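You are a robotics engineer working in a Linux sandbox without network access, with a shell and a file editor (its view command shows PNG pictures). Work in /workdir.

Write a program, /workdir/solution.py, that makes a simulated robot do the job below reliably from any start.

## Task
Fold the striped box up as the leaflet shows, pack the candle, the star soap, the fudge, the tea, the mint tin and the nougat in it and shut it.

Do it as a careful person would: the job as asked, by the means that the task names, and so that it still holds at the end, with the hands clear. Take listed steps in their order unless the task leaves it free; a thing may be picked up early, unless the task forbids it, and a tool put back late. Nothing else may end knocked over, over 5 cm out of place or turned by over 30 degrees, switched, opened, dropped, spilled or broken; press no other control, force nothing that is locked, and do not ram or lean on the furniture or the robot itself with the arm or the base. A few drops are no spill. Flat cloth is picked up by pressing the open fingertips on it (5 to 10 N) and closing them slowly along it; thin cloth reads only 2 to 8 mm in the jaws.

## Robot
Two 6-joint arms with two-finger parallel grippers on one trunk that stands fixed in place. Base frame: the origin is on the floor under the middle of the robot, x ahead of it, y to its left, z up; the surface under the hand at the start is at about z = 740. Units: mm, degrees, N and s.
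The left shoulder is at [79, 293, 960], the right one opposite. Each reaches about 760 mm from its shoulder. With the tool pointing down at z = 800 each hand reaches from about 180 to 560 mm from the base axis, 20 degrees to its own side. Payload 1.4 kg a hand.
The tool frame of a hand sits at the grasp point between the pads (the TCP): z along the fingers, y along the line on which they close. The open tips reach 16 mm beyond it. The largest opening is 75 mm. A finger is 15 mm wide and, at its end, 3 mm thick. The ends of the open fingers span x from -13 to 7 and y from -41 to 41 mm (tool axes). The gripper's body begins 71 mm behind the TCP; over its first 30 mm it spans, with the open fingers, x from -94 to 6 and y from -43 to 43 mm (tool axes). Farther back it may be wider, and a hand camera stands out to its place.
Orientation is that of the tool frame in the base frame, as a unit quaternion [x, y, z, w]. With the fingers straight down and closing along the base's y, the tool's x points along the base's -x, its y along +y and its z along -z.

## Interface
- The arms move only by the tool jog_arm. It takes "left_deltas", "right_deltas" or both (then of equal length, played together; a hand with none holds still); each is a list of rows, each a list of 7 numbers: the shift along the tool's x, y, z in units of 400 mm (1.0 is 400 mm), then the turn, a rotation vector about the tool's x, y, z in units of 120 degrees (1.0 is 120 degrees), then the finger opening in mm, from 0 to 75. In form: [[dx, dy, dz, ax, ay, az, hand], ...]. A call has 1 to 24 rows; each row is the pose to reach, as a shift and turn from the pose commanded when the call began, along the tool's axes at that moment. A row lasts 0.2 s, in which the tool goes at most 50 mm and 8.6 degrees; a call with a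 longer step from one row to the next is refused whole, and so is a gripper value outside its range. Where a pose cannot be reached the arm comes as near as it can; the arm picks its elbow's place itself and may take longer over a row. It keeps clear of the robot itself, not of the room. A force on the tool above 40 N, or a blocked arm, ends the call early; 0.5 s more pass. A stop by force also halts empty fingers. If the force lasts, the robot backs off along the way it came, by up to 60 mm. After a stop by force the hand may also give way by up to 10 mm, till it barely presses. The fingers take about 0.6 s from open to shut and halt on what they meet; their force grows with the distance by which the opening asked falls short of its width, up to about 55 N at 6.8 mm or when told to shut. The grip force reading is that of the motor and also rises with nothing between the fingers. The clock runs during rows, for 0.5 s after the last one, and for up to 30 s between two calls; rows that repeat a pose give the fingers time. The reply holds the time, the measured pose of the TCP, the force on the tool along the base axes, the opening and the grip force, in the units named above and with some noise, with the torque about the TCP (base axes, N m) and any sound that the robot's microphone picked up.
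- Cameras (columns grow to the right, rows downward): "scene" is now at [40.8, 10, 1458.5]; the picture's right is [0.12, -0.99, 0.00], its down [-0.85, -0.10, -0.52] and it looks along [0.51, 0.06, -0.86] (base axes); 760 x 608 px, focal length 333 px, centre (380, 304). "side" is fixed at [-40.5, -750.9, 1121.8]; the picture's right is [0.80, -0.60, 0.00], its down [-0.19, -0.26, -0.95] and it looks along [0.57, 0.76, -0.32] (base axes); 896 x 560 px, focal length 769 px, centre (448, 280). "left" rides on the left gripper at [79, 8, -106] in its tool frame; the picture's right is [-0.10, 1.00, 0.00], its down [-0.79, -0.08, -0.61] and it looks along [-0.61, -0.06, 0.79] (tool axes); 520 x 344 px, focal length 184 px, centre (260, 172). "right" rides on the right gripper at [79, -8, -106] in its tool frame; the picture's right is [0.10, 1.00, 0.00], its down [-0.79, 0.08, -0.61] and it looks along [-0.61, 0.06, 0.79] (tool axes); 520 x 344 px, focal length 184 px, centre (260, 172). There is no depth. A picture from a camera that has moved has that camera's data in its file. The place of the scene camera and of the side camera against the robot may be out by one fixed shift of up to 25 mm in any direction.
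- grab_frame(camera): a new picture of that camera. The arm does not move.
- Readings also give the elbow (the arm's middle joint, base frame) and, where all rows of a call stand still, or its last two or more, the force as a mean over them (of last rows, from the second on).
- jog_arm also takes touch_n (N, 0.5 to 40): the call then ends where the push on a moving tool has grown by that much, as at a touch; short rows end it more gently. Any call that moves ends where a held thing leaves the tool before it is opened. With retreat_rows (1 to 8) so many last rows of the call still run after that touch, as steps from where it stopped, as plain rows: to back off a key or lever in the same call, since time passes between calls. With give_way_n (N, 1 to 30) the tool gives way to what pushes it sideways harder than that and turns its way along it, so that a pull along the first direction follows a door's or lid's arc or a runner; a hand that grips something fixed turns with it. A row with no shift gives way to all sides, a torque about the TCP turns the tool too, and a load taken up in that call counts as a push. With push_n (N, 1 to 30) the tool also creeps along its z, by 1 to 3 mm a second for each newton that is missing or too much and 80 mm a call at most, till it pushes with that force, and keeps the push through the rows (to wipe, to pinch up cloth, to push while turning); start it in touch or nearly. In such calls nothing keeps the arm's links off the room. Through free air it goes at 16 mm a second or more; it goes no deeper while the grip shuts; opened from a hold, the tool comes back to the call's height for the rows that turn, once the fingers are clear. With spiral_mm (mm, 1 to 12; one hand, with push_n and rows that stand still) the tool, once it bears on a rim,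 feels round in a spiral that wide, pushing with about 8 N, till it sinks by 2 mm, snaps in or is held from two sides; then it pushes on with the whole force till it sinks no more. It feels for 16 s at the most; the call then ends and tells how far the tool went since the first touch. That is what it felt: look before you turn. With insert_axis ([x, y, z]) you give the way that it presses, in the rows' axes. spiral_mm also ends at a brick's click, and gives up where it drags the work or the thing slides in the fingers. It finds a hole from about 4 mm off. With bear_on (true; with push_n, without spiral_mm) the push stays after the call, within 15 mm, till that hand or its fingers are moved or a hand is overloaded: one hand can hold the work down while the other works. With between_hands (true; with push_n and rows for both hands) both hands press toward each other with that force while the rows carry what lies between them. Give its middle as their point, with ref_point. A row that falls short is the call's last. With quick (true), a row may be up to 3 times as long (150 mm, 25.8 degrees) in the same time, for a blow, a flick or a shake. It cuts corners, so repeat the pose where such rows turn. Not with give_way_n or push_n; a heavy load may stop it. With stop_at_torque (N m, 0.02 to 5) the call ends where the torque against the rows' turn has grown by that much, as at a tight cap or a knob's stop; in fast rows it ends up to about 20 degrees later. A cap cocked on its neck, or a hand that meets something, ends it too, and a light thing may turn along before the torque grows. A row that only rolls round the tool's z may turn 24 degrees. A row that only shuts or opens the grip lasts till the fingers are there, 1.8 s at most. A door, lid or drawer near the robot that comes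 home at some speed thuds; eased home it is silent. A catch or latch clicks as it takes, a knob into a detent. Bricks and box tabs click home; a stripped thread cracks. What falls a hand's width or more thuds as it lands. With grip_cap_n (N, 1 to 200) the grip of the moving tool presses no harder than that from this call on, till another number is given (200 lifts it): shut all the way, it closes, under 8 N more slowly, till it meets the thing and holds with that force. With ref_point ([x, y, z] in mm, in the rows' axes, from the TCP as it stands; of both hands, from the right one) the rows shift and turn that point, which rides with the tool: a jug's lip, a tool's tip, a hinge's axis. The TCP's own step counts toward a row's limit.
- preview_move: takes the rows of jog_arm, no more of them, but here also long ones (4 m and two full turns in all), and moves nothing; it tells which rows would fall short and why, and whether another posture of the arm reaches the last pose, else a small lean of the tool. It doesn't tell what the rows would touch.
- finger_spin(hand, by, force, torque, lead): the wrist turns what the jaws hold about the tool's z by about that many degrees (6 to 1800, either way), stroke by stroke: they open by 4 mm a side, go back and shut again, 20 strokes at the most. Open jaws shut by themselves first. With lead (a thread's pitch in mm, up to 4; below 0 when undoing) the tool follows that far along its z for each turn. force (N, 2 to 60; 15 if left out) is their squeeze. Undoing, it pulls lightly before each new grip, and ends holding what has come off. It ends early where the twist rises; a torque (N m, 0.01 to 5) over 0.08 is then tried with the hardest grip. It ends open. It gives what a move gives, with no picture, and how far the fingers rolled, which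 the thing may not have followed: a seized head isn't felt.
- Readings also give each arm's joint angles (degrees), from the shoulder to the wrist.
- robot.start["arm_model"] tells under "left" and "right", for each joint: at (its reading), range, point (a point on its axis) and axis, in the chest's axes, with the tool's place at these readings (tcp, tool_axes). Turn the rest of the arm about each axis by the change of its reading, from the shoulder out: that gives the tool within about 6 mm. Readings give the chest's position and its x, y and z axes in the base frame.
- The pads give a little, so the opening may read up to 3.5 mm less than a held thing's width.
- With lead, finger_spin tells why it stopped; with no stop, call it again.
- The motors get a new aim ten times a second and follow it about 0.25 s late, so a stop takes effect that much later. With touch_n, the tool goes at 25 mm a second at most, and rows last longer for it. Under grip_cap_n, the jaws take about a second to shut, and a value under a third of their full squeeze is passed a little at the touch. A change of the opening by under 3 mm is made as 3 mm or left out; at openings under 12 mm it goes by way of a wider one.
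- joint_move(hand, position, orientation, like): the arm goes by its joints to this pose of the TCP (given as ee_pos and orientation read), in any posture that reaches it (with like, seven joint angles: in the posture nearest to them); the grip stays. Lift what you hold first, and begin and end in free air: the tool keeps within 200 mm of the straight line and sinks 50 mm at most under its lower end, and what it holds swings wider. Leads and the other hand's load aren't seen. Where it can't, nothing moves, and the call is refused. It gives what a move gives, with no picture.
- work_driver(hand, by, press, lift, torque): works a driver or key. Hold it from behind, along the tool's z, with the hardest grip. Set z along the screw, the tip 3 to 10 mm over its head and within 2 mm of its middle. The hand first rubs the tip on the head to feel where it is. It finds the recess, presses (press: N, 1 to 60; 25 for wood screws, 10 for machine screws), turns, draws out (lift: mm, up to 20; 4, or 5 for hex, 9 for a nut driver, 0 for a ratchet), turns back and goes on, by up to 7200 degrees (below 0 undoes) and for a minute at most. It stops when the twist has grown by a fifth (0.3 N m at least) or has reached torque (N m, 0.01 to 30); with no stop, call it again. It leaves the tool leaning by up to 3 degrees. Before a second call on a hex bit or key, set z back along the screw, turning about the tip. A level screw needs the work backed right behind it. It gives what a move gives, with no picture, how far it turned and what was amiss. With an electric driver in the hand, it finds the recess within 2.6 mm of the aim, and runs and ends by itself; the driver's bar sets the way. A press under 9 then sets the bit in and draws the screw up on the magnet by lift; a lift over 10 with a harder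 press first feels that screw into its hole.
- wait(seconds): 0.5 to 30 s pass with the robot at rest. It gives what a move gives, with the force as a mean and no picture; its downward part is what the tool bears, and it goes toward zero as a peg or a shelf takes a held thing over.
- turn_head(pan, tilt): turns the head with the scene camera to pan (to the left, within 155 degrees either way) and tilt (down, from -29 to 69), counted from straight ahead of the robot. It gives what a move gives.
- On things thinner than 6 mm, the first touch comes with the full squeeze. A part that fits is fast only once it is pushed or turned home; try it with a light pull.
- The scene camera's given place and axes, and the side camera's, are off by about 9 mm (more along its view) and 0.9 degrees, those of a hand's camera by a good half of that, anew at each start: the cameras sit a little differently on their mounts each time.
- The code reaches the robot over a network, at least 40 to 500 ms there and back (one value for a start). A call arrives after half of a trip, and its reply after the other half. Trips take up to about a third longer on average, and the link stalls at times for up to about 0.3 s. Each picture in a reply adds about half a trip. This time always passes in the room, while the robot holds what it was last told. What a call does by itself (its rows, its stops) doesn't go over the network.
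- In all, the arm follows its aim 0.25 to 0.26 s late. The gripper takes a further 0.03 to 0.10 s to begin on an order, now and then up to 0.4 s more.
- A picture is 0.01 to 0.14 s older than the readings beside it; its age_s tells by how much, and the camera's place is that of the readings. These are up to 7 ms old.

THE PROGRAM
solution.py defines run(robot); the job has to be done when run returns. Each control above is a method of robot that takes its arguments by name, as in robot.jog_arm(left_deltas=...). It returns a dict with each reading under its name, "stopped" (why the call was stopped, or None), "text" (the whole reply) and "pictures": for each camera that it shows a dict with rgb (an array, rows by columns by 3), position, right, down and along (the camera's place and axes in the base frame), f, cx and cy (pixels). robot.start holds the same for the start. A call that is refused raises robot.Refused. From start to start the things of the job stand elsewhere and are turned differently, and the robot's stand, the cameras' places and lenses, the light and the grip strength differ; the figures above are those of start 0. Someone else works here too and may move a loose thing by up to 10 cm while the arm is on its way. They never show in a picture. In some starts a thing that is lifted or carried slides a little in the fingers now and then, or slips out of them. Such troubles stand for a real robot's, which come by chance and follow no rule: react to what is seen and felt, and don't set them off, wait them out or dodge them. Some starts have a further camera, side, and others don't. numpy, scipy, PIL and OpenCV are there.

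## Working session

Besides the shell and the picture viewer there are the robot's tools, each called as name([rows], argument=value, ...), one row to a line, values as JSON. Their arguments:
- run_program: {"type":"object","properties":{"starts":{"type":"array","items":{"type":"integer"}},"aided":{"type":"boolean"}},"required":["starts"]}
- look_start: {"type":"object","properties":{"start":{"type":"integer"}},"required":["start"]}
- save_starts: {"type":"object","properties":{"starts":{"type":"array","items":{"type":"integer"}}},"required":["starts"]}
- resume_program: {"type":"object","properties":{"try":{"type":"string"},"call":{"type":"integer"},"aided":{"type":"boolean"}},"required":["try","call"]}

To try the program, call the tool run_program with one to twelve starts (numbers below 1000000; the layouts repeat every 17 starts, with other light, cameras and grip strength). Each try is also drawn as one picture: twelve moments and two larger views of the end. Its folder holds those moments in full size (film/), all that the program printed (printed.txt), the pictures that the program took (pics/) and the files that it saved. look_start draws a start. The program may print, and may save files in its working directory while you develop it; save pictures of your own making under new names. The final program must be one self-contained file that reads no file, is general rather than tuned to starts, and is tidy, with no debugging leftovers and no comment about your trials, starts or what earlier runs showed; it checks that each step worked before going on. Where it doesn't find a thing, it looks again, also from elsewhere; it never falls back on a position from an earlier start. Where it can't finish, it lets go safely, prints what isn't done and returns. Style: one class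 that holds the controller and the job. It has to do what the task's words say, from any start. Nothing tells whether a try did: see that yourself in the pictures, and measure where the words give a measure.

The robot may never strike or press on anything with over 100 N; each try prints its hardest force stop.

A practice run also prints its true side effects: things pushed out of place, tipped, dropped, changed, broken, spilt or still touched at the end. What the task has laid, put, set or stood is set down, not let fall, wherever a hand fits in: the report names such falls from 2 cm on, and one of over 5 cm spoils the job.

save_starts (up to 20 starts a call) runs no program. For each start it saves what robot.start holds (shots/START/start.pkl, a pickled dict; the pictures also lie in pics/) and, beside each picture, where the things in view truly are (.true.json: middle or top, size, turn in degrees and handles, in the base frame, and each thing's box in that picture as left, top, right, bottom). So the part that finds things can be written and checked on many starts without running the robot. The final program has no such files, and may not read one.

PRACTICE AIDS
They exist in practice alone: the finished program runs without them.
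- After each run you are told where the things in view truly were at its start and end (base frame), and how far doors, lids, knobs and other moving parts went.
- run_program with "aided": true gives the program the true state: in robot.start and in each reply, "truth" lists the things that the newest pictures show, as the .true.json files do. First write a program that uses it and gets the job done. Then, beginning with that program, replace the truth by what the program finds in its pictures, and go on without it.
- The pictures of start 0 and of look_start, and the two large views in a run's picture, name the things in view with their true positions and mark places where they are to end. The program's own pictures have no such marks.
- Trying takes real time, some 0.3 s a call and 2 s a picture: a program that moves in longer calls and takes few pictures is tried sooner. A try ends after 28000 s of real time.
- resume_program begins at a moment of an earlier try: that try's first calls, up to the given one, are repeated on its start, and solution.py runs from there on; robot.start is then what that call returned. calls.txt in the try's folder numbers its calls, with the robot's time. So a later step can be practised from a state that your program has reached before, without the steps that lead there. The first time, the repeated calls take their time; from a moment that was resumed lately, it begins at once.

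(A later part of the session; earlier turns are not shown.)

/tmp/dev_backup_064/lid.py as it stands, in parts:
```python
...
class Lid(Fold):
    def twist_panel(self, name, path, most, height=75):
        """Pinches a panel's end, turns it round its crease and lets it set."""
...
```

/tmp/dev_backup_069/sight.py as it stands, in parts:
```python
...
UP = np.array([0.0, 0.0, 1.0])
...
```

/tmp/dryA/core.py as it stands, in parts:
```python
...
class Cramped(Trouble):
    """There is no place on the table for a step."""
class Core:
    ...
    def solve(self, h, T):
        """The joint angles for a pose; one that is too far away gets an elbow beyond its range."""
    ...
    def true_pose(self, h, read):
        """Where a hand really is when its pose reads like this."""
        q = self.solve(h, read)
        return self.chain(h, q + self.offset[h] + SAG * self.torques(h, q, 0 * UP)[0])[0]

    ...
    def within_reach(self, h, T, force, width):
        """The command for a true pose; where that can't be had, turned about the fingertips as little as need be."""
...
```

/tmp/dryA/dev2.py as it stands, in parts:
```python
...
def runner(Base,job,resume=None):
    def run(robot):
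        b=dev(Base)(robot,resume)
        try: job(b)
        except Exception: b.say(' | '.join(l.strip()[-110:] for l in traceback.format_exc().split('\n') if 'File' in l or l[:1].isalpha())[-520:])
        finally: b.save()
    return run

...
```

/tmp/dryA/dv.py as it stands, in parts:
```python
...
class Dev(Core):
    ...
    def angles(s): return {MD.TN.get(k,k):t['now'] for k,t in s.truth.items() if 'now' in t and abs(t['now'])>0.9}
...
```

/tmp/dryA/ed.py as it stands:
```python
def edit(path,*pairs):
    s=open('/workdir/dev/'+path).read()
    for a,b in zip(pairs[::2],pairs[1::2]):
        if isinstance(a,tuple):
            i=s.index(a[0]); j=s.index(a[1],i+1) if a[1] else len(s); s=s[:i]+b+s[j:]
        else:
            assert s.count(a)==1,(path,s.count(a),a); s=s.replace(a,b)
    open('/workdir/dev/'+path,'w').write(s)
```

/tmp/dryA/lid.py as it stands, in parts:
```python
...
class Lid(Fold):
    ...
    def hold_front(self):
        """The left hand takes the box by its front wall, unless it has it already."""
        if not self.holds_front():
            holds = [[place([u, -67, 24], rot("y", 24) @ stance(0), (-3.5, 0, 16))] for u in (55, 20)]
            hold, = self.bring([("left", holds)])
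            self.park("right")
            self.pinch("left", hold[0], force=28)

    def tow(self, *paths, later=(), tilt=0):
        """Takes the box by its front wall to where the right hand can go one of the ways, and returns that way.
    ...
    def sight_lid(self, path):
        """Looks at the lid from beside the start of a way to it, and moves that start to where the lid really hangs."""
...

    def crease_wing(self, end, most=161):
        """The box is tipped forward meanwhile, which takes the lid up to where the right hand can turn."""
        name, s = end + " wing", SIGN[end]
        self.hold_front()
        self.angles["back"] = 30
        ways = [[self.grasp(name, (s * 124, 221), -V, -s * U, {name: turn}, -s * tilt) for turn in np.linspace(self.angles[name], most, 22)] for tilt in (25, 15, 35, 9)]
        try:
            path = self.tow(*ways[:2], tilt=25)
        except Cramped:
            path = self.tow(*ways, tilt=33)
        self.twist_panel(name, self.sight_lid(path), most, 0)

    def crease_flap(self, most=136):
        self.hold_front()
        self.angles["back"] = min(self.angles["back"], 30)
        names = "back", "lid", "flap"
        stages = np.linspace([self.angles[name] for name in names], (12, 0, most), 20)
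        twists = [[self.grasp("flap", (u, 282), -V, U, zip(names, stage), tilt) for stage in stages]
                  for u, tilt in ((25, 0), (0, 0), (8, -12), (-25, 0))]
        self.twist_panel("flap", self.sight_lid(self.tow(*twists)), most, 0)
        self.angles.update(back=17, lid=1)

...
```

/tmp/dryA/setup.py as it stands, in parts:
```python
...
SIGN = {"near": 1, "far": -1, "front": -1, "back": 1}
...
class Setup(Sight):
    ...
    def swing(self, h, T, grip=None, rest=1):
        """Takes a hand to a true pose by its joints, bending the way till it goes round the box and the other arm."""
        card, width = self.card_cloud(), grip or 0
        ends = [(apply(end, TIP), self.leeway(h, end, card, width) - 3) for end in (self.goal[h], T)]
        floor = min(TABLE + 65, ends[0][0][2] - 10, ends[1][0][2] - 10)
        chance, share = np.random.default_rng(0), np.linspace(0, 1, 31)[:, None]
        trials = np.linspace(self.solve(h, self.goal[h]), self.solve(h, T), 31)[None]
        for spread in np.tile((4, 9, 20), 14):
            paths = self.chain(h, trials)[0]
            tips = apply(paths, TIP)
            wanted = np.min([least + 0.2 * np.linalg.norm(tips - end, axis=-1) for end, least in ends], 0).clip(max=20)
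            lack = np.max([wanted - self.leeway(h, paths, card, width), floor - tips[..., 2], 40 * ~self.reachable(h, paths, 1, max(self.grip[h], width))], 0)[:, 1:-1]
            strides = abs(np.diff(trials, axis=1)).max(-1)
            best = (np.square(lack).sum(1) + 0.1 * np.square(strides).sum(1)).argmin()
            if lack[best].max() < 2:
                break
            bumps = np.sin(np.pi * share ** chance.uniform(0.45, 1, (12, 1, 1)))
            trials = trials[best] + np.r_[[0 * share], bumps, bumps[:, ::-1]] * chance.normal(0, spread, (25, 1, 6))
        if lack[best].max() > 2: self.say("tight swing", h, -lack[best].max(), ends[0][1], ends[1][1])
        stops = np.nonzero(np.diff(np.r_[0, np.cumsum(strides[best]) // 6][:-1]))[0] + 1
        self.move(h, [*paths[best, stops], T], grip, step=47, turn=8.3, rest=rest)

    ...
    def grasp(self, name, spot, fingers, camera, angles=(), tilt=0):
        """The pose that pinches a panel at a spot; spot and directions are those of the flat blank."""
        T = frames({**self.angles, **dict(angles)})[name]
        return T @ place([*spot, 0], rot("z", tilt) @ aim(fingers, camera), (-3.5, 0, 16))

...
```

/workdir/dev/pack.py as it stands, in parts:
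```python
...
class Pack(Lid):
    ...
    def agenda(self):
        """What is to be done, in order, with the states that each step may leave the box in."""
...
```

```bash
cd /workdir/runs; grep -H "tight swing" 07[4-9]*/log.txt 08*/log.txt | cut -c1-120 | sort -t' ' -k6,6n | head -20;  grep -H "tight swing" 07[4-9]*/log.txt 08*/log.txt | wc -l;  cat /tmp/dryA.txt /tmp/dryB.txt | grep -E "==|TIGHT" | cut -c1-200
```

```text
0
== 15 edge 186 FAIL crease the near wing: there is no place for the box where the hands can work on it 94s
== 0 edge 276 ok 82s
== 2 edge 333 ok 84s
== 1 edge 183 ok 82s
== 3 edge 285 ok 74s
== 5 edge 303 FAIL fold the far front ear: the right hand can't reach [-103. -280. 1239.] 46s
   pw 443,-279,207 s30 t1 | rs 473,-279,237 s25 t1 | biw 503,-279,207 s25 t1 | fffe TIGHT r -40 | fffe TIGHT r -40
== 7 edge 261 ok 88s
```

```bash
cd /workdir/dev; cat > /tmp/e2.py <<'EOF_PY'
import sys; sys.path.insert(0,'/workdir/dev')
from ed import edit
edit('setup.py',
'''        trials = np.linspace(self.solve(h, self.goal[h]), self.solve(h, T), 31)[None]
''','''        nearest = [self.true_pose(h, self.within_reach(h, end, 0 * UP, 0)) for end in (self.goal[h], T)]
        trials = np.linspace(*self.solve(h, np.array(nearest)), 31)[None]
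''')
edit('lid.py',
('''    def crease_wing(self, end, most=161):''','''    def crease_flap'''),
'''    def crease_wing(self, end):
        """The box is tipped forward meanwhile, which takes the lid up to where the right hand can turn.

        Where the table is cramped, it is tipped farther, and at last the wing is creased a little less."""
        name, s = end + " wing", SIGN[end]
        self.hold_front()
        self.angles["back"] = 30
        for most, tilt, leans in (161, 25, (25, 15)), (161, 33, (25, 15, 35, 9)), (154, 33, (25, 15, 35, 9)):
            turns = np.linspace(self.angles[name], most, 22)
            ways = [[self.grasp(name, (s * 124, 221), -V, -s * U, {name: turn}, -s * lean) for turn in turns] for lean in leans]
            with suppress(Cramped):
                return self.twist_panel(name, self.sight_lid(self.tow(*ways, tilt=tilt)), most, 0)
        raise Cramped(f"there is no room to crease the {name}")

''')
EOF_PY
cat ed.py; python /tmp/e2.py; sed -n '/def crease_wing/,/def set_box/p' lid.py
```

```text
def edit(path,*pairs):
    s=open('/workdir/dev/'+path).read()
    for a,b in zip(pairs[::2],pairs[1::2]):
        if isinstance(a,tuple):
            i=s.index(a[0]); j=s.index(a[1],i+1) if a[1] else len(s); s=s[:i]+b+s[j:]
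        else:
            assert s.count(a)==1,(path,s.count(a),a); s=s.replace(a,b)
    open('/workdir/dev/'+path,'w').write(s)
    def crease_wing(self, end):
        """The box is tipped forward meanwhile, which takes the lid up to where the right hand can turn.

        Where the table is cramped, it is tipped farther, and at last the wing is creased a little less."""
        name, s = end + " wing", SIGN[end]
        self.hold_front()
        self.angles["back"] = 30
        for most, tilt, leans in (161, 25, (25, 15)), (161, 33, (25, 15, 35, 9)), (154, 33, (25, 15, 35, 9)):
            turns = np.linspace(self.angles[name], most, 22)
            ways = [[self.grasp(name, (s * 124, 221), -V, -s * U, {name: turn}, -s * lean) for turn in turns] for lean in leans]
            with suppress(Cramped):
                return self.twist_panel(name, self.sight_lid(self.tow(*ways, tilt=tilt)), most, 0)
        raise Cramped(f"there is no room to crease the {name}")

    def crease_flap(self, most=136):
        self.hold_front()
        self.angles["back"] = min(self.angles["back"], 30)
        names = "back", "lid", "flap"
        stages = np.linspace([self.angles[name] for name in names], (12, 0, most), 20)
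        twists = [[self.grasp("flap", (u, 282), -V, U, zip(names, stage), tilt) for stage in stages]
                  for u, tilt in ((25, 0), (0, 0), (8, -12), (-25, 0))]
        self.twist_panel("flap", self.sight_lid(self.tow(*twists)), most, 0)
        self.angles.update(back=17, lid=1)

    def set_box_down(self):
```

```bash
cd /workdir/dev; pkill -f dry.py; python lint.py | grep -v top; cat > /workdir/solution.py <<'EOF_S'
import sys; sys.path.insert(0,'/workdir/dev')
from dev2 import *
from pack import *
run=runner(Pack,agenda(0))
EOF_S
timeout 400 python dry.py 5 15 | cut -c1-330
```

```text
pack unused work
== 5 edge 303 ok 61s
   pw 443,-279,207 s30 t1 | rs 473,-279,237 s25 t1 | biw 503,-279,207 s25 t1 | rfw 433,-209,197 s25 t1 | rbw 433,-209,177 s30 t1 | cnw 409,-148,147 s18 t1 | cfw 387,-119,137 s27 t1 | cf 397,-139,167 s27 t1 | sbd 407,-79,177 s25 t1
== 15 edge 186 FAIL crease the near wing: there is no room to crease the near wing 58s
   pw 271,-294,173 s10 t4 | rs 391,-414,223 s25 t1 | ssu 431,-434,223 s10 t1 | fnfe 421,-444,213 s14 t1 | rfw 301,-254,173 s18 t1 | raliw 291,-254,153 s10 t1 | fnbe 321,-294,193 s25 t1 | rbw 331,-204,173 s10 t1 | rbw 411,-244,153 s10 t124
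```

run_program(starts=[91,1072,1004,1001,1008,1010,1013,1017,1019,1003,1018,1014], aided=true)

```text
start 91: the program ran to its end; ended at 1364 s after 706 calls; force stops 0; side effects: none; picture: runs/090_start91/film.png
truly, at the start (base frame, mm): striped box middle [351.0, -184.0, 741.0], turned -153.0 degrees; candle middle [536.0, 56.0, 759.0], turned -154.0 degrees; striped box inside top [351.0, -185.0, 742.0], turned -153.0 degrees; star soap middle [471.0, 28.0, 758.0], turned -167.0 degrees; fudge middle [505.0, 130.0, 758.0], turned -71.0 degrees; tea middle [441.0, 104.0, 759.0], turned -152.0 degrees; mint tin middle [475.0, 204.0, 758.0], turned -170.0 degrees; nougat middle [410.0, 178.0, 758.0], turned -64.0 degrees; striped box front wall middle [307.0, -99.0, 741.0], turned to -0.0 degrees (shut 90.0, open 0.0); striped box wall top middle [294.0, -73.0, 741.0], turned to -0.0 degrees (shut 90.0, open 0.0); treats board middle [473.0, 117.0, 744.0], turned -158.0 degrees; striped box right front ear middle [203.0, -152.0, 741.0], turned to -0.0 degrees (shut 90.0, open 0.0); striped box inner wall middle [281.0, -49.0, 741.0], turned to -0.0 degrees (shut 90.0, open 0.0); striped box right side middle [247.0, -238.0, 741.0], turned to 0.0 degrees (shut 90.0, open 0.0); striped box left front ear middle [410.0, -44.0, 741.0], turned to -0.0 degrees (shut 90.0, open 0.0); striped box back wall middle [395.0, -269.0, 741.0], turned to -0.0 degrees (shut 90.0, open 0.0)
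truly, at the end (base frame, mm): striped box middle [373.0, -95.0, 741.0], turned 169.0 degrees; candle middle [532.0, 57.0, 759.0], turned -154.0 degrees; striped box inside top [373.0, -96.0, 742.0], turned 169.0 degrees; star soap middle [472.0, 27.0, 758.0], turned -167.0 degrees; fudge middle [506.0, 130.0, 758.0], turned -71.0 degrees; tea middle [441.0, 104.0, 759.0], turned -152.0 degrees; mint tin middle [475.0, 204.0, 758.0], turned -170.0 degrees; nougat middle [410.0, 178.0, 758.0], turned -64.0 degrees; treats board middle [473.0, 117.0, 744.0], turned -158.0 degrees; striped box left front ear middle [447.0, -42.0, 767.0], turned to 89.6 degrees (shut 90.0, open 0.0); striped box wall top middle [386.0, -29.0, 793.0], turned to 81.0 degrees (shut 90.0, open 0.0); striped box front wall middle [387.0, -27.0, 767.0], turned to 89.5 degrees (shut 90.0, open 0.0); striped box inner wall middle [386.0, -32.0, 768.0], turned to 98.2 degrees (shut 90.0, open 0.0); striped box left side middle [462.0, -113.0, 767.0], turned to 89.2 degrees (shut 90.0, open 0.0); striped box right front ear middle [326.0, -17.0, 767.0], turned to 89.6 degrees (shut 90.0, open 0.0); striped box right lid wing middle [252.0, -253.0, 798.0], turned to 89.9 degrees (shut 90.0, open 0.0)
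truly, parts that move: striped box front wall turns from 90 (shut) to 0 (open) degrees: -0 at the start, -2 to 90.7 on the way, 89.5 at the end; striped box wall top turns from 90 (shut) to 0 (open) degrees: -0 at the start, -0.1 to 88.3 on the way, 81 at the end; striped box right front ear turns from 90 (shut) to 0 (open) degrees: -0 at the start, -16.8 to 152.5 on the way, 89.6 at the end; striped box inner wall turns from 90 (shut) to 0 (open) degrees: -0 at the start, -0 to 126.8 on the way, 98.2 at the end; striped box right side turns from 90 (shut) to 0 (open) degrees: 0 at the start, 0 to 148.5 on the way, 89.6 at the end; striped box left front ear turns from 90 (shut) to 0 (open) degrees: -0 at the start, -7.9 to 152.7 on the way, 89.6 at the end; striped box back wall turns from 90 (shut) to 0 (open) degrees: -0 at the start, -1.2 to 33.4 on the way, 18.6 at the end; striped box left side turns from 90 (shut) to 0 (open) degrees: -0 at the start, -0 to 144.8 on the way, 89.2 at the end
Trouble: the right hand has no hold on the card
Trouble: left hand out of reach, approached as far as the arm can: row 6 (row 6: the arm would meet the other arm; short by 30.0 mm and 6.0 degrees)
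Trouble: left hand out of reach, approached as far as the arm can: row 6 (row 6: the arm would meet the other arm; short by 7.0 mm and 1.0 degrees)
Trouble: left hand out of reach, approached as far as the arm can: row 7 (row 7: the arm would meet the other arm; short by 8.0 mm and 1.0 degrees)
Trouble: left hand out of reach, approached as far as the arm can: row 7 (row 7: the arm would meet the other arm; short by 8.0 mm and 2.0 degrees)
Trouble: left hand out of reach, approached as far as the arm can: row 6 (row 6: the arm would meet the other arm; short by 9.0 mm and 2.0 degrees)

start 1072: the program ran to its end; ended at 1326 s after 679 calls; force stops 2, the hardest at 40 N; side effects: treat candle was dropped, not set down; candle was let fall 6 cm into its place; picture: runs/090_start1072/film.png
truly, at the start (base frame, mm): striped box middle [318.0, -116.0, 741.0], turned -157.0 degrees; candle middle [378.0, 150.0, 759.0], turned 99.0 degrees; striped box inside top [319.0, -117.0, 742.0], turned -157.0 degrees; star soap middle [370.0, 220.0, 758.0], turned 86.0 degrees; fudge middle [458.0, 157.0, 758.0], turned -178.0 degrees; tea middle [452.0, 227.0, 759.0], turned 101.0 degrees; mint tin middle [538.0, 164.0, 758.0], turned 83.0 degrees; nougat middle [531.0, 234.0, 758.0], turned -171.0 degrees; striped box front wall middle [281.0, -27.0, 741.0], turned to -0.0 degrees (shut 90.0, open 0.0); striped box wall top middle [270.0, -1.0, 741.0], turned to -0.0 degrees (shut 90.0, open 0.0); striped box inner wall middle [259.0, 24.0, 741.0], turned to -0.0 degrees (shut 90.0, open 0.0); striped box right front ear middle [173.0, -72.0, 741.0], turned to -0.0 degrees (shut 90.0, open 0.0); striped box left front ear middle [388.0,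 19.0, 741.0], turned to -0.0 degrees (shut 90.0, open 0.0); striped box right side middle [210.0, -161.0, 741.0], turned to -0.0 degrees (shut 90.0, open 0.0); striped box left side middle [426.0, -70.0, 741.0], turned to -0.0 degrees (shut 90.0, open 0.0); striped box back wall middle [355.0, -204.0, 741.0], turned to -0.0 degrees (shut 90.0, open 0.0)
truly, at the end (base frame, mm): striped box middle [395.0, -86.0, 741.0], turned 160.0 degrees; candle middle [354.0, 173.0, 759.0], turned 101.0 degrees; striped box inside top [394.0, -87.0, 742.0], turned 160.0 degrees; star soap middle [370.0, 220.0, 758.0], turned 86.0 degrees; fudge middle [458.0, 157.0, 758.0], turned -178.0 degrees; tea middle [452.0, 227.0, 759.0], turned 101.0 degrees; mint tin middle [538.0, 164.0, 758.0], turned 83.0 degrees; nougat middle [531.0, 234.0, 758.0], turned -171.0 degrees; treats board middle [455.0, 192.0, 744.0], turned 95.0 degrees; striped box right lid wing middle [251.0, -227.0, 792.0], turned to 90.5 degrees (shut 90.0, open 0.0); striped box right front ear middle [359.0, -1.0, 767.0], turned to 89.6 degrees (shut 90.0, open 0.0); striped box right back ear middle [311.0, -130.0, 767.0], turned to 84.3 degrees (shut 90.0, open 0.0); striped box wall top middle [418.0, -22.0, 793.0], turned to 86.8 degrees (shut 90.0, open 0.0); striped box lid flap middle [311.0, -318.0, 811.0], turned to 75.8 degrees (shut 90.0, open 0.0); striped box lid middle [332.0, -258.0, 772.0], turned to -0.3 degrees (shut 90.0, open 0.0); striped box right side middle [309.0, -55.0, 767.0], turned to 89.2 degrees (shut 90.0, open 0.0)
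truly, parts that move: striped box front wall turns from 90 (shut) to 0 (open) degrees: -0 at the start, -0.8 to 90.5 on the way, 89.5 at the end; striped box wall top turns from 90 (shut) to 0 (open) degrees: -0 at the start, -0.1 to 91.1 on the way, 86.8 at the end; striped box inner wall turns from 90 (shut) to 0 (open) degrees: -0 at the start, -0.1 to 127.2 on the way, 92.4 at the end; striped box right front ear turns from 90 (shut) to 0 (open) degrees: -0 at the start, -16.1 to 152.3 on the way, 89.6 at the end; striped box left front ear turns from 90 (shut) to 0 (open) degrees: -0 at the start, -7.4 to 152.6 on the way, 89.6 at the end; striped box right side turns from 90 (shut) to 0 (open) degrees: -0 at the start, -0 to 148.3 on the way, 89.2 at the end; striped box left side turns from 90 (shut) to 0 (open) degrees: -0 at the start, -0 to 144.3 on the way, 89.2 at the end; striped box back wall turns from 90 (shut) to 0 (open) degrees: -0 at the start, -1.4 to 15.4 on the way, 15.4 at the end
Trouble: left hand out of reach, approached as far as the arm can: row 14 (row 14: the arm would meet the other arm; short by 6.0 mm and 1.0 degrees)
Trouble: the box wasn't found
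Trouble: left hand out of reach, approached as far as the arm can: row 16 (row 16: the arm would meet the other arm; short by 23.0 mm and 4.0 degrees)
Trouble: the box wasn't found
Trouble: stopped in row 5 (left hand): the held thing left the tool; the commanded pose is now the measured one

start 1004: the program ran to its end; ended at 1242 s after 602 calls; force stops 1, the hardest at 40 N; side effects: none; picture: runs/090_start1004/film.png
truly, at the start (base frame, mm): striped box middle [318.0, -116.0, 741.0], turned -157.0 degrees; candle middle [378.0, 150.0, 759.0], turned 99.0 degrees; striped box inside top [318.0, -117.0, 742.0], turned -157.0 degrees; star soap middle [370.0, 220.0, 758.0], turned 86.0 degrees; fudge middle [458.0, 157.0, 758.0], turned -178.0 degrees; tea middle [452.0, 227.0, 759.0], turned 101.0 degrees; mint tin middle [538.0, 164.0, 758.0], turned 83.0 degrees; nougat middle [531.0, 234.0, 758.0], turned -171.0 degrees; striped box front wall middle [281.0, -28.0, 741.0], turned to -0.0 degrees (shut 90.0, open 0.0); striped box left side middle [426.0, -70.0, 741.0], turned to -0.0 degrees (shut 90.0, open 0.0); striped box wall top middle [270.0, -1.0, 741.0], turned to -0.0 degrees (shut 90.0, open 0.0); striped box left front ear middle [388.0, 18.0, 741.0], turned to -0.0 degrees (shut 90.0, open 0.0); striped box back wall middle [355.0, -204.0, 741.0], turned to -0.0 degrees (shut 90.0, open 0.0); striped box inner wall middle [259.0, 24.0, 741.0], turned to -0.0 degrees (shut 90.0, open 0.0); striped box right side middle [210.0, -161.0, 741.0], turned to -0.0 degrees (shut 90.0, open 0.0); striped box left back ear middle [462.0, -158.0, 741.0], turned to 0.0 degrees (shut 90.0, open 0.0)
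truly, at the end (base frame, mm): striped box middle [377.0, -85.0, 741.0], turned 176.0 degrees; candle middle [417.0, -109.0, 752.0], turned 61.0 degrees; striped box inside top [377.0, -86.0, 742.0], turned 176.0 degrees; star soap middle [330.0, -108.0, 751.0], turned 33.0 degrees; fudge middle [374.0, -111.0, 751.0], turned 87.0 degrees; tea middle [419.0, -61.0, 752.0], turned 86.0 degrees; mint tin middle [335.0, -53.0, 751.0], turned 28.0 degrees; nougat middle [378.0, -56.0, 751.0], turned 87.0 degrees; treats board middle [455.0, 192.0, 744.0], turned 95.0 degrees; striped box wall top middle [382.0, -17.0, 793.0], turned to 92.1 degrees (shut 90.0, open 0.0); striped box right front ear middle [320.0, -13.0, 767.0], turned to 89.6 degrees (shut 90.0, open 0.0); striped box front wall middle [382.0, -15.0, 767.0], turned to 89.5 degrees (shut 90.0, open 0.0); striped box inner wall middle [382.0, -20.0, 767.0], turned to 87.1 degrees (shut 90.0, open 0.0); striped box lid flap middle [382.0, -23.0, 765.0], turned to 86.8 degrees (shut 90.0, open 0.0); striped box left front ear middle [444.0, -22.0, 767.0], turned to 89.6 degrees (shut 90.0, open 0.0); striped box right side middle [286.0, -78.0, 767.0], turned to 89.4 degrees (shut 90.0, open 0.0)
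truly, parts that move: striped box front wall turns from 90 (shut) to 0 (open) degrees: -0 at the start, -0.7 to 90.5 on the way, 89.5 at the end; striped box left side turns from 90 (shut) to 0 (open) degrees: -0 at the start, -0 to 145.3 on the way, 89.4 at the end; striped box wall top turns from 90 (shut) to 0 (open) degrees: -0 at the start, -1 to 96.6 on the way, 92.1 at the end; striped box left front ear turns from 90 (shut) to 0 (open) degrees: -0 at the start, -9.5 to 153.2 on the way, 89.6 at the end; striped box back wall turns from 90 (shut) to 0 (open) degrees: -0 at the start, -1.1 to 90.5 on the way, 89.3 at the end; striped box inner wall turns from 90 (shut) to 0 (open) degrees: -0 at the start, -0.1 to 126 on the way, 87.1 at the end; striped box right side turns from 90 (shut) to 0 (open) degrees: -0 at the start, -0 to 148.5 on the way, 89.4 at the end; striped box left back ear turns from 90 (shut) to 0 (open) degrees: 0 at the start, -9.8 to 152.7 on the way, 89.6 at the end

start 1001: the program ran to its end; ended at 1380 s after 664 calls; force stops 1, the hardest at 40 N; side effects: none; picture: runs/090_start1001/film.png
truly, at the start (base frame, mm): striped box middle [266.0, -249.0, 741.0], turned 173.0 degrees; candle middle [290.0, 169.0, 759.0], turned 19.0 degrees; striped box inside top [266.0, -250.0, 742.0], turned 173.0 degrees; star soap middle [358.0, 190.0, 758.0], turned 6.0 degrees; fudge middle [311.0, 92.0, 758.0], turned 102.0 degrees; tea middle [379.0, 110.0, 759.0], turned 21.0 degrees; mint tin middle [332.0, 15.0, 758.0], turned 3.0 degrees; nougat middle [400.0, 33.0, 758.0], turned 109.0 degrees; striped box wall top middle [281.0, -126.0, 741.0], turned to -0.0 degrees (shut 90.0, open 0.0); striped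 box inner wall middle [284.0, -98.0, 741.0], turned to -0.0 degrees (shut 90.0, open 0.0); striped box front wall middle [278.0, -154.0, 741.0], turned to -0.0 degrees (shut 90.0, open 0.0); striped box left front ear middle [394.0, -167.0, 741.0], turned to -0.0 degrees (shut 90.0, open 0.0); striped box right front ear middle [162.0, -139.0, 741.0], turned to -0.0 degrees (shut 90.0, open 0.0); striped box left side middle [382.0, -263.0, 741.0], turned to -0.0 degrees (shut 90.0, open 0.0); treats board middle [345.0, 101.0, 744.0], turned 15.0 degrees; striped box right side middle [150.0, -234.0, 741.0], turned to -0.0 degrees (shut 90.0, open 0.0)
truly, at the end (base frame, mm): striped box middle [356.0, -121.0, 741.0], turned 177.0 degrees; candle middle [395.0, -150.0, 752.0], turned -16.0 degrees; striped box inside top [356.0, -122.0, 742.0], turned 177.0 degrees; star soap middle [308.0, -145.0, 751.0], turned -41.0 degrees; fudge middle [350.0, -153.0, 751.0], turned 87.0 degrees; tea middle [398.0, -102.0, 752.0], turned -2.0 degrees; mint tin middle [312.0, -94.0, 751.0], turned -22.0 degrees; nougat middle [355.0, -97.0, 751.0], turned 87.0 degrees; treats board middle [345.0, 101.0, 744.0], turned 15.0 degrees; striped box wall top middle [359.0, -54.0, 793.0], turned to 92.5 degrees (shut 90.0, open 0.0); striped box front wall middle [359.0, -52.0, 767.0], turned to 89.5 degrees (shut 90.0, open 0.0); striped box inner wall middle [359.0, -57.0, 767.0], turned to 86.7 degrees (shut 90.0, open 0.0); striped box lid flap middle [359.0, -60.0, 772.0], turned to 88.0 degrees (shut 90.0, open 0.0); striped box right back ear middle [289.0, -185.0, 767.0], turned to 89.5 degrees (shut 90.0, open 0.0); striped box back wall middle [352.0, -192.0, 767.0],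 turned to 87.7 degrees (shut 90.0, open 0.0); striped box left front ear middle [421.0, -57.0, 767.0], turned to 89.6 degrees (shut 90.0, open 0.0)
truly, parts that move: striped box wall top turns from 90 (shut) to 0 (open) degrees: -0 at the start, -0.9 to 97.1 on the way, 92.5 at the end; striped box inner wall turns from 90 (shut) to 0 (open) degrees: -0 at the start, -0 to 127.3 on the way, 86.7 at the end; striped box front wall turns from 90 (shut) to 0 (open) degrees: -0 at the start, -1.3 to 90.5 on the way, 89.5 at the end; striped box left front ear turns from 90 (shut) to 0 (open) degrees: -0 at the start, -7.9 to 153.3 on the way, 89.6 at the end; striped box right front ear turns from 90 (shut) to 0 (open) degrees: -0 at the start, -6.7 to 153 on the way, 89.6 at the end; striped box left side turns from 90 (shut) to 0 (open) degrees: -0 at the start, -0 to 144.5 on the way, 89.4 at the end; striped box right side turns from 90 (shut) to 0 (open) degrees: -0 at the start, -0 to 143.9 on the way, 89.9 at the end; striped box lid flap turns from 90 (shut) to 0 (open) degrees: 0 at the start, -15.5 to 136.6 on the way, 88 at the end

start 1008: the program ran to its end; ended at 1465 s after 621 calls; force stops 2, the hardest at 40 N; side effects: none; picture: runs/090_start1008/film.png
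truly, at the start (base frame, mm): striped box middle [468.0, -316.0, 741.0], turned -153.0 degrees; candle middle [493.0, 128.0, 759.0], turned 71.0 degrees; striped box inside top [469.0, -317.0, 742.0], turned -153.0 degrees; star soap middle [518.0, 194.0, 758.0], turned 58.0 degrees; fudge middle [567.0, 98.0, 758.0], turned 154.0 degrees; tea middle [594.0, 162.0, 759.0], turned 73.0 degrees; mint tin middle [641.0, 67.0, 758.0], turned 55.0 degrees; nougat middle [668.0, 132.0, 758.0], turned 161.0 degrees; striped box inner wall middle [398.0, -181.0, 741.0], turned to 0.0 degrees (shut 90.0, open 0.0); striped box wall top middle [411.0, -206.0, 741.0], turned to -0.0 degrees (shut 90.0, open 0.0); striped box front wall middle [424.0, -231.0, 741.0], turned to -0.0 degrees (shut 90.0, open 0.0); striped box right front ear middle [320.0, -283.0, 741.0], turned to -0.0 degrees (shut 90.0, open 0.0); striped box left front ear middle [528.0, -177.0, 741.0], turned to -0.0 degrees (shut 90.0, open 0.0); treats board middle [581.0, 130.0, 744.0], turned 67.0 degrees; striped box right side middle [364.0, -369.0, 741.0], turned to -0.0 degrees (shut 90.0, open 0.0); striped box left side middle [572.0, -262.0, 741.0], turned to -0.0 degrees (shut 90.0, open 0.0)
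truly, at the end (base frame, mm): striped box middle [413.0, -58.0, 741.0], turned 175.0 degrees; candle middle [453.0, -85.0, 752.0], turned 31.0 degrees; striped box inside top [413.0, -59.0, 742.0], turned 175.0 degrees; star soap middle [364.0, -79.0, 751.0], turned 31.0 degrees; fudge middle [408.0, -91.0, 751.0], turned 85.0 degrees; tea middle [458.0, -41.0, 752.0], turned -5.0 degrees; mint tin middle [373.0, -35.0, 751.0], turned 3.0 degrees; nougat middle [417.0, -39.0, 751.0], turned 86.0 degrees; striped box right front ear middle [357.0, 15.0, 767.0], turned to 89.6 degrees (shut 90.0, open 0.0); striped box wall top middle [419.0, 10.0, 793.0], turned to 92.2 degrees (shut 90.0, open 0.0); striped box front wall middle [419.0, 12.0, 767.0], turned to 89.5 degrees (shut 90.0, open 0.0); striped box lid flap middle [418.0, 3.0, 772.0], turned to 88.0 degrees (shut 90.0, open 0.0); striped box inner wall middle [419.0, 7.0, 767.0], turned to 87.0 degrees (shut 90.0, open 0.0); striped box right lid wing middle [327.0, -52.0, 774.0], turned to 91.4 degrees (shut 90.0, open 0.0); striped box right side middle [322.0, -50.0, 767.0], turned to 89.4 degrees (shut 90.0, open 0.0); striped box left front ear middle [481.0, 4.0, 767.0], turned to 89.6 degrees (shut 90.0, open 0.0)
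truly, parts that move: striped box inner wall turns from 90 (shut) to 0 (open) degrees: 0 at the start, -0.2 to 127.3 on the way, 87 at the end; striped box wall top turns from 90 (shut) to 0 (open) degrees: -0 at the start, -1.3 to 97.2 on the way, 92.2 at the end; striped box front wall turns from 90 (shut) to 0 (open) degrees: -0 at the start, -1 to 90.5 on the way, 89.5 at the end; striped box right front ear turns from 90 (shut) to 0 (open) degrees: -0 at the start, -11.4 to 152.4 on the way, 89.6 at the end; striped box left front ear turns from 90 (shut) to 0 (open) degrees: -0 at the start, -13 to 152.7 on the way, 89.6 at the end; striped box right side turns from 90 (shut) to 0 (open) degrees: -0 at the start, -0 to 146.3 on the way, 89.4 at the end; striped box left side turns from 90 (shut) to 0 (open) degrees: -0 at the start, -0 to 147 on the way, 89.5 at the end; striped box right back ear turns from 90 (shut) to 0 (open) degrees: 0 at the start, -11.7 to 151.8 on the way, 89.5 at the end

start 1010: the program ran to its end; ended at 1567 s after 627 calls; force stops 0; side effects: none; picture: runs/090_start1010/film.png
truly, at the start (base frame, mm): striped box middle [445.0, -248.0, 741.0], turned 142.0 degrees; candle middle [501.0, 60.0, 759.0], turned -128.0 degrees; striped box inside top [444.0, -249.0, 742.0], turned 142.0 degrees; star soap middle [456.0, 6.0, 758.0], turned -141.0 degrees; fudge middle [441.0, 113.0, 758.0], turned -45.0 degrees; tea middle [395.0, 61.0, 759.0], turned -126.0 degrees; mint tin middle [381.0, 166.0, 758.0], turned -144.0 degrees; nougat middle [335.0, 114.0, 758.0], turned -38.0 degrees; treats board middle [418.0, 87.0, 744.0], turned -132.0 degrees; striped box right side middle [352.0, -176.0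, 741.0], turned to 0.0 degrees (shut 90.0, open 0.0); striped box right back ear middle [295.0, -252.0, 741.0], turned to 0.0 degrees (shut 90.0, open 0.0); striped box right front ear middle [412.0, -100.0, 741.0], turned to -0.0 degrees (shut 90.0, open 0.0); striped box right lid wing middle [243.0, -334.0, 741.0], turned to 0.0 degrees (shut 90.0, open 0.0); striped box back wall middle [387.0, -324.0, 741.0], turned to -0.0 degrees (shut 90.0, open 0.0); striped box front wall middle [504.0, -172.0, 741.0], turned to -0.0 degrees (shut 90.0, open 0.0); striped box wall top middle [521.0, -150.0, 741.0], turned to -0.0 degrees (shut 90.0, open 0.0)
truly, at the end (base frame, mm): striped box middle [355.0, -131.0, 741.0], turned -176.0 degrees; candle middle [399.0, -157.0, 752.0], turned -163.0 degrees; striped box inside top [355.0, -132.0, 742.0], turned -176.0 degrees; star soap middle [313.0, -169.0, 751.0], turned -177.0 degrees; fudge middle [357.0, -169.0, 751.0], turned -85.0 degrees; tea middle [394.0, -107.0, 752.0], turned -175.0 degrees; mint tin middle [308.0, -113.0, 751.0], turned 179.0 degrees; nougat middle [351.0, -108.0, 751.0], turned -84.0 degrees; treats board middle [418.0, 87.0, 744.0], turned -132.0 degrees; striped box right back ear middle [297.0, -203.0, 767.0], turned to 89.5 degrees (shut 90.0, open 0.0); striped box back wall middle [360.0, -201.0, 767.0], turned to 87.7 degrees (shut 90.0, open 0.0); striped box wall top middle [349.0, -63.0, 793.0], turned to 86.1 degrees (shut 90.0, open 0.0); striped box left back ear middle [423.0, -193.0, 767.0], turned to 89.5 degrees (shut 90.0, open 0.0); striped box right front ear middle [288.0, -68.0, 767.0], turned to 89.6 degrees (shut 90.0, open 0.0); striped box front wall middle [349.0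, -61.0, 767.0], turned to 89.5 degrees (shut 90.0, open 0.0); striped box inner wall middle [350.0, -66.0, 768.0], turned to 93.1 degrees (shut 90.0, open 0.0)
truly, parts that move: striped box right side turns from 90 (shut) to 0 (open) degrees: 0 at the start, 0 to 147.4 on the way, 89.4 at the end; striped box right back ear turns from 90 (shut) to 0 (open) degrees: 0 at the start, -14.1 to 151.6 on the way, 89.5 at the end; striped box right front ear turns from 90 (shut) to 0 (open) degrees: -0 at the start, -13.8 to 152.4 on the way, 89.6 at the end; striped box right lid wing turns from 90 (shut) to 0 (open) degrees: 0 at the start, -0.1 to 160.9 on the way, 92.1 at the end; striped box back wall turns from 90 (shut) to 0 (open) degrees: -0 at the start, -0.9 to 90.5 on the way, 87.7 at the end; striped box front wall turns from 90 (shut) to 0 (open) degrees: -0 at the start, -2.5 to 90.5 on the way, 89.5 at the end; striped box wall top turns from 90 (shut) to 0 (open) degrees: -0 at the start, -0.1 to 92.5 on the way, 86.1 at the end; striped box lid flap turns from 90 (shut) to 0 (open) degrees: 0 at the start, -18 to 136.7 on the way, 88.1 at the end

start 1013: the program ran to its end; ended at 1290 s after 635 calls; force stops 1, the hardest at 40 N; side effects: none; picture: runs/090_start1013/film.png
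truly, at the start (base frame, mm): striped box middle [390.0, -81.0, 741.0], turned -157.0 degrees; candle middle [294.0, 249.0, 760.0], turned 37.0 degrees; striped box inside top [391.0, -82.0, 742.0], turned -157.0 degrees; star soap middle [352.0, 289.0, 758.0], turned 24.0 degrees; fudge middle [338.0, 182.0, 760.0], turned 120.0 degrees; tea middle [396.0, 220.0, 760.0], turned 39.0 degrees; mint tin middle [381.0, 115.0, 760.0], turned 21.0 degrees; nougat middle [440.0, 153.0, 760.0], turned 127.0 degrees; striped box right front ear middle [245.0, -38.0, 741.0], turned to -0.0 degrees (shut 90.0, open 0.0); striped box front wall middle [352.0, 7.0, 741.0], turned to -0.1 degrees (shut 90.0, open 0.0); striped box wall top middle [341.0, 33.0, 741.0], turned to 0.0 degrees (shut 90.0, open 0.0); striped box inner wall middle [330.0, 59.0, 741.0], turned to 0.0 degrees (shut 90.0, open 0.0); striped box right side middle [283.0, -127.0, 741.0], turned to -0.0 degrees (shut 90.0, open 0.0); treats board middle [367.0, 201.0, 746.0], turned 33.0 degrees; striped box left front ear middle [459.0, 54.0, 741.0], turned to -0.0 degrees (shut 90.0, open 0.0); striped box right back ear middle [321.0, -214.0, 741.0], turned to -0.0 degrees (shut 90.0, open 0.0)
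truly, at the end (base frame, mm): striped box middle [415.0, -66.0, 741.0], turned 176.0 degrees; candle middle [452.0, -97.0, 752.0], turned -9.0 degrees; striped box inside top [415.0, -68.0, 742.0], turned 176.0 degrees; star soap middle [369.0, -91.0, 751.0], turned -38.0 degrees; fudge middle [411.0, -96.0, 751.0], turned 86.0 degrees; tea middle [458.0, -45.0, 752.0], turned -5.0 degrees; mint tin middle [373.0, -40.0, 751.0], turned -10.0 degrees; nougat middle [416.0, -42.0, 751.0], turned 87.0 degrees; treats board middle [367.0, 200.0, 744.0], turned 33.0 degrees; striped box right front ear middle [358.0, 5.0, 767.0], turned to 89.6 degrees (shut 90.0, open 0.0); striped box wall top middle [420.0, 1.0, 793.0], turned to 91.3 degrees (shut 90.0, open 0.0); striped box front wall middle [420.0, 3.0, 767.0], turned to 89.5 degrees (shut 90.0, open 0.0); striped box inner wall middle [420.0, -2.0, 767.0], turned to 87.9 degrees (shut 90.0, open 0.0); striped box lid flap middle [419.0, -5.0, 766.0], turned to 87.0 degrees (shut 90.0, open 0.0); striped box left front ear middle [482.0, -4.0, 767.0], turned to 89.6 degrees (shut 90.0, open 0.0); striped box right side middle [324.0, -60.0, 767.0], turned to 89.4 degrees (shut 90.0, open 0.0)
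truly, parts that move: striped box right front ear turns from 90 (shut) to 0 (open) degrees: -0 at the start, -21.1 to 152.5 on the way, 89.6 at the end; striped box front wall turns from 90 (shut) to 0 (open) degrees: -0.1 at the start, -2.1 to 90.6 on the way, 89.5 at the end; striped box wall top turns from 90 (shut) to 0 (open) degrees: 0 at the start, 0 to 96.2 on the way, 91.3 at the end; striped box inner wall turns from 90 (shut) to 0 (open) degrees: 0 at the start, 0 to 127.5 on the way, 87.9 at the end; striped box right side turns from 90 (shut) to 0 (open) degrees: -0 at the start, -0 to 150 on the way, 89.4 at the end; striped box left front ear turns from 90 (shut) to 0 (open) degrees: -0 at the start, -8.3 to 153.1 on the way, 89.6 at the end; striped box right back ear turns from 90 (shut) to 0 (open) degrees: -0 at the start, -21.4 to 152.3 on the way, 89.5 at the end; striped box right lid wing turns from 90 (shut) to 0 (open) degrees: -0 at the start, -0.7 to 159.3 on the way, 89.9 at the end
Trouble: the tea isn't between the fingers

start 1017: the program ran to its end; ended at 1327 s after 612 calls; force stops 0; side effects: none; picture: runs/090_start1017/film.png
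truly, at the start (base frame, mm): striped box middle [359.0, -146.0, 741.0], turned 141.0 degrees; candle middle [316.0, 202.0, 760.0], turned 43.0 degrees; striped box inside top [358.0, -147.0, 742.0], turned 141.0 degrees; star soap middle [369.0, 248.0, 758.0], turned 30.0 degrees; fudge middle [367.0, 140.0, 760.0], turned 126.0 degrees; tea middle [421.0, 185.0, 760.0], turned 45.0 degrees; mint tin middle [418.0, 79.0, 760.0], turned 27.0 degrees; nougat middle [472.0, 123.0, 759.0], turned 133.0 degrees; striped box right side middle [267.0, -73.0, 741.0], turned to 0.0 degrees (shut 90.0, open 0.0); striped box right front ear middle [328.0, 2.0, 741.0], turned to -0.0 degrees (shut 90.0, open 0.0); treats board middle [394.0, 162.0, 746.0], turned 39.0 degrees; striped box front wall middle [418.0, -72.0, 741.0], turned to 0.0 degrees (shut 90.0, open 0.0); striped box wall top middle [436.0, -50.0, 741.0], turned to -0.1 degrees (shut 90.0, open 0.0); striped box right back ear middle [208.0, -147.0, 741.0], turned to 0.0 degrees (shut 90.0, open 0.0); striped box inner wall middle [454.0, -28.0, 741.0], turned to -0.0 degrees (shut 90.0, open 0.0); striped box back wall middle [299.0, -221.0, 741.0], turned to 0.0 degrees (shut 90.0, open 0.0)
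truly, at the end (base frame, mm): striped box middle [381.0, -64.0, 741.0], turned 174.0 degrees; candle middle [419.0, -92.0, 752.0], turned -13.0 degrees; striped box inside top [381.0, -65.0, 742.0], turned 174.0 degrees; star soap middle [334.0, -83.0, 751.0], turned -40.0 degrees; fudge middle [377.0, -91.0, 751.0], turned 85.0 degrees; tea middle [424.0, -43.0, 752.0], turned -5.0 degrees; mint tin middle [337.0, -31.0, 751.0], turned -9.0 degrees; nougat middle [380.0, -38.0, 751.0], turned 85.0 degrees; treats board middle [394.0, 162.0, 744.0], turned 39.0 degrees; striped box right front ear middle [327.0, 10.0, 767.0], turned to 89.6 degrees (shut 90.0, open 0.0); striped box wall top middle [389.0, 3.0, 793.0], turned to 92.7 degrees (shut 90.0, open 0.0); striped box front wall middle [389.0, 6.0, 767.0], turned to 89.5 degrees (shut 90.0, open 0.0); striped box lid flap middle [388.0, -3.0, 776.0], turned to 89.4 degrees (shut 90.0, open 0.0); striped box inner wall middle [388.0, 0.0, 767.0], turned to 86.5 degrees (shut 90.0, open 0.0); striped box right lid wing middle [295.0, -56.0, 776.0], turned to 91.0 degrees (shut 90.0, open 0.0); striped box right side middle [291.0, -54.0, 767.0], turned to 89.4 degrees (shut 90.0, open 0.0)
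truly, parts that move: striped box right side turns from 90 (shut) to 0 (open) degrees: 0 at the start, 0 to 146.2 on the way, 89.4 at the end; striped box right front ear turns from 90 (shut) to 0 (open) degrees: -0 at the start, -11.2 to 152.9 on the way, 89.6 at the end; striped box front wall turns from 90 (shut) to 0 (open) degrees: 0 at the start, -0.6 to 90.6 on the way, 89.5 at the end; striped box wall top turns from 90 (shut) to 0 (open) degrees: -0.1 at the start, -1.1 to 97.5 on the way, 92.7 at the end; striped box right back ear turns from 90 (shut) to 0 (open) degrees: 0 at the start, -11.6 to 151.8 on the way, 89.5 at the end; striped box inner wall turns from 90 (shut) to 0 (open) degrees: -0 at the start, -0.1 to 129 on the way, 86.5 at the end; striped box back wall turns from 90 (shut) to 0 (open) degrees: 0 at the start, -1.5 to 90.5 on the way, 87.6 at the end; striped box left side turns from 90 (shut) to 0 (open) degrees: -0 at the start, -0 to 147.9 on the way, 89.7 at the end
Trouble: the tea isn't between the fingers

start 1019: the program ran to its end; ended at 1372 s after 606 calls; force stops 0; side effects: none; picture: runs/090_start1019/film.png
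truly, at the start (base frame, mm): striped box middle [326.0, -103.0, 741.0], turned 167.0 degrees; candle middle [388.0, 230.0, 759.0], turned -4.0 degrees; striped box inside top [325.0, -104.0, 742.0], turned 167.0 degrees; star soap middle [458.0, 223.0, 758.0], turned -17.0 degrees; fudge middle [378.0, 151.0, 760.0], turned 79.0 degrees; tea middle [447.0, 141.0, 760.0], turned -2.0 degrees; mint tin middle [367.0, 71.0, 760.0], turned -20.0 degrees; nougat middle [437.0, 62.0, 760.0], turned 87.0 degrees; striped box right side middle [212.0, -76.0, 741.0], turned to 0.0 degrees (shut 90.0, open 0.0); striped box right front ear middle [234.0, 18.0, 741.0], turned to -0.0 degrees (shut 90.0, open 0.0); striped box front wall middle [347.0, -10.0, 741.0], turned to -0.1 degrees (shut 90.0, open 0.0); striped box wall top middle [354.0, 18.0, 741.0], turned to 0.0 degrees (shut 90.0, open 0.0); striped box right back ear middle [190.0, -169.0, 741.0], turned to 0.0 degrees (shut 90.0, open 0.0); striped box back wall middle [304.0, -196.0, 741.0], turned to 0.0 degrees (shut 90.0, open 0.0); treats board middle [413.0, 146.0, 746.0], turned -8.0 degrees; striped box inner wall middle [360.0, 45.0, 741.0], turned to 0.0 degrees (shut 90.0, open 0.0)
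truly, at the end (base frame, mm): striped box middle [387.0, -75.0, 741.0], turned 174.0 degrees; candle middle [427.0, -110.0, 752.0], turned -63.0 degrees; striped box inside top [387.0, -76.0, 742.0], turned 174.0 degrees; star soap middle [342.0, -104.0, 751.0], turned -41.0 degrees; fudge middle [384.0, -110.0, 751.0], turned 84.0 degrees; tea middle [430.0, -53.0, 752.0], turned -6.0 degrees; mint tin middle [346.0, -45.0, 751.0], turned -54.0 degrees; nougat middle [387.0, -48.0, 751.0], turned 84.0 degrees; treats board middle [413.0, 146.0, 744.0], turned -7.0 degrees; striped box right front ear middle [333.0, -1.0, 767.0], turned to 89.6 degrees (shut 90.0, open 0.0); striped box wall top middle [394.0, -7.0, 793.0], turned to 90.5 degrees (shut 90.0, open 0.0); striped box front wall middle [394.0, -5.0, 767.0], turned to 89.5 degrees (shut 90.0, open 0.0); striped box lid flap middle [393.0, -14.0, 772.0], turned to 88.0 degrees (shut 90.0, open 0.0); striped box inner wall middle [394.0, -10.0, 767.0], turned to 88.7 degrees (shut 90.0, open 0.0); striped box right lid wing middle [300.0, -68.0, 774.0], turned to 90.5 degrees (shut 90.0, open 0.0); striped box right side middle [297.0, -66.0, 767.0], turned to 90.1 degrees (shut 90.0, open 0.0)
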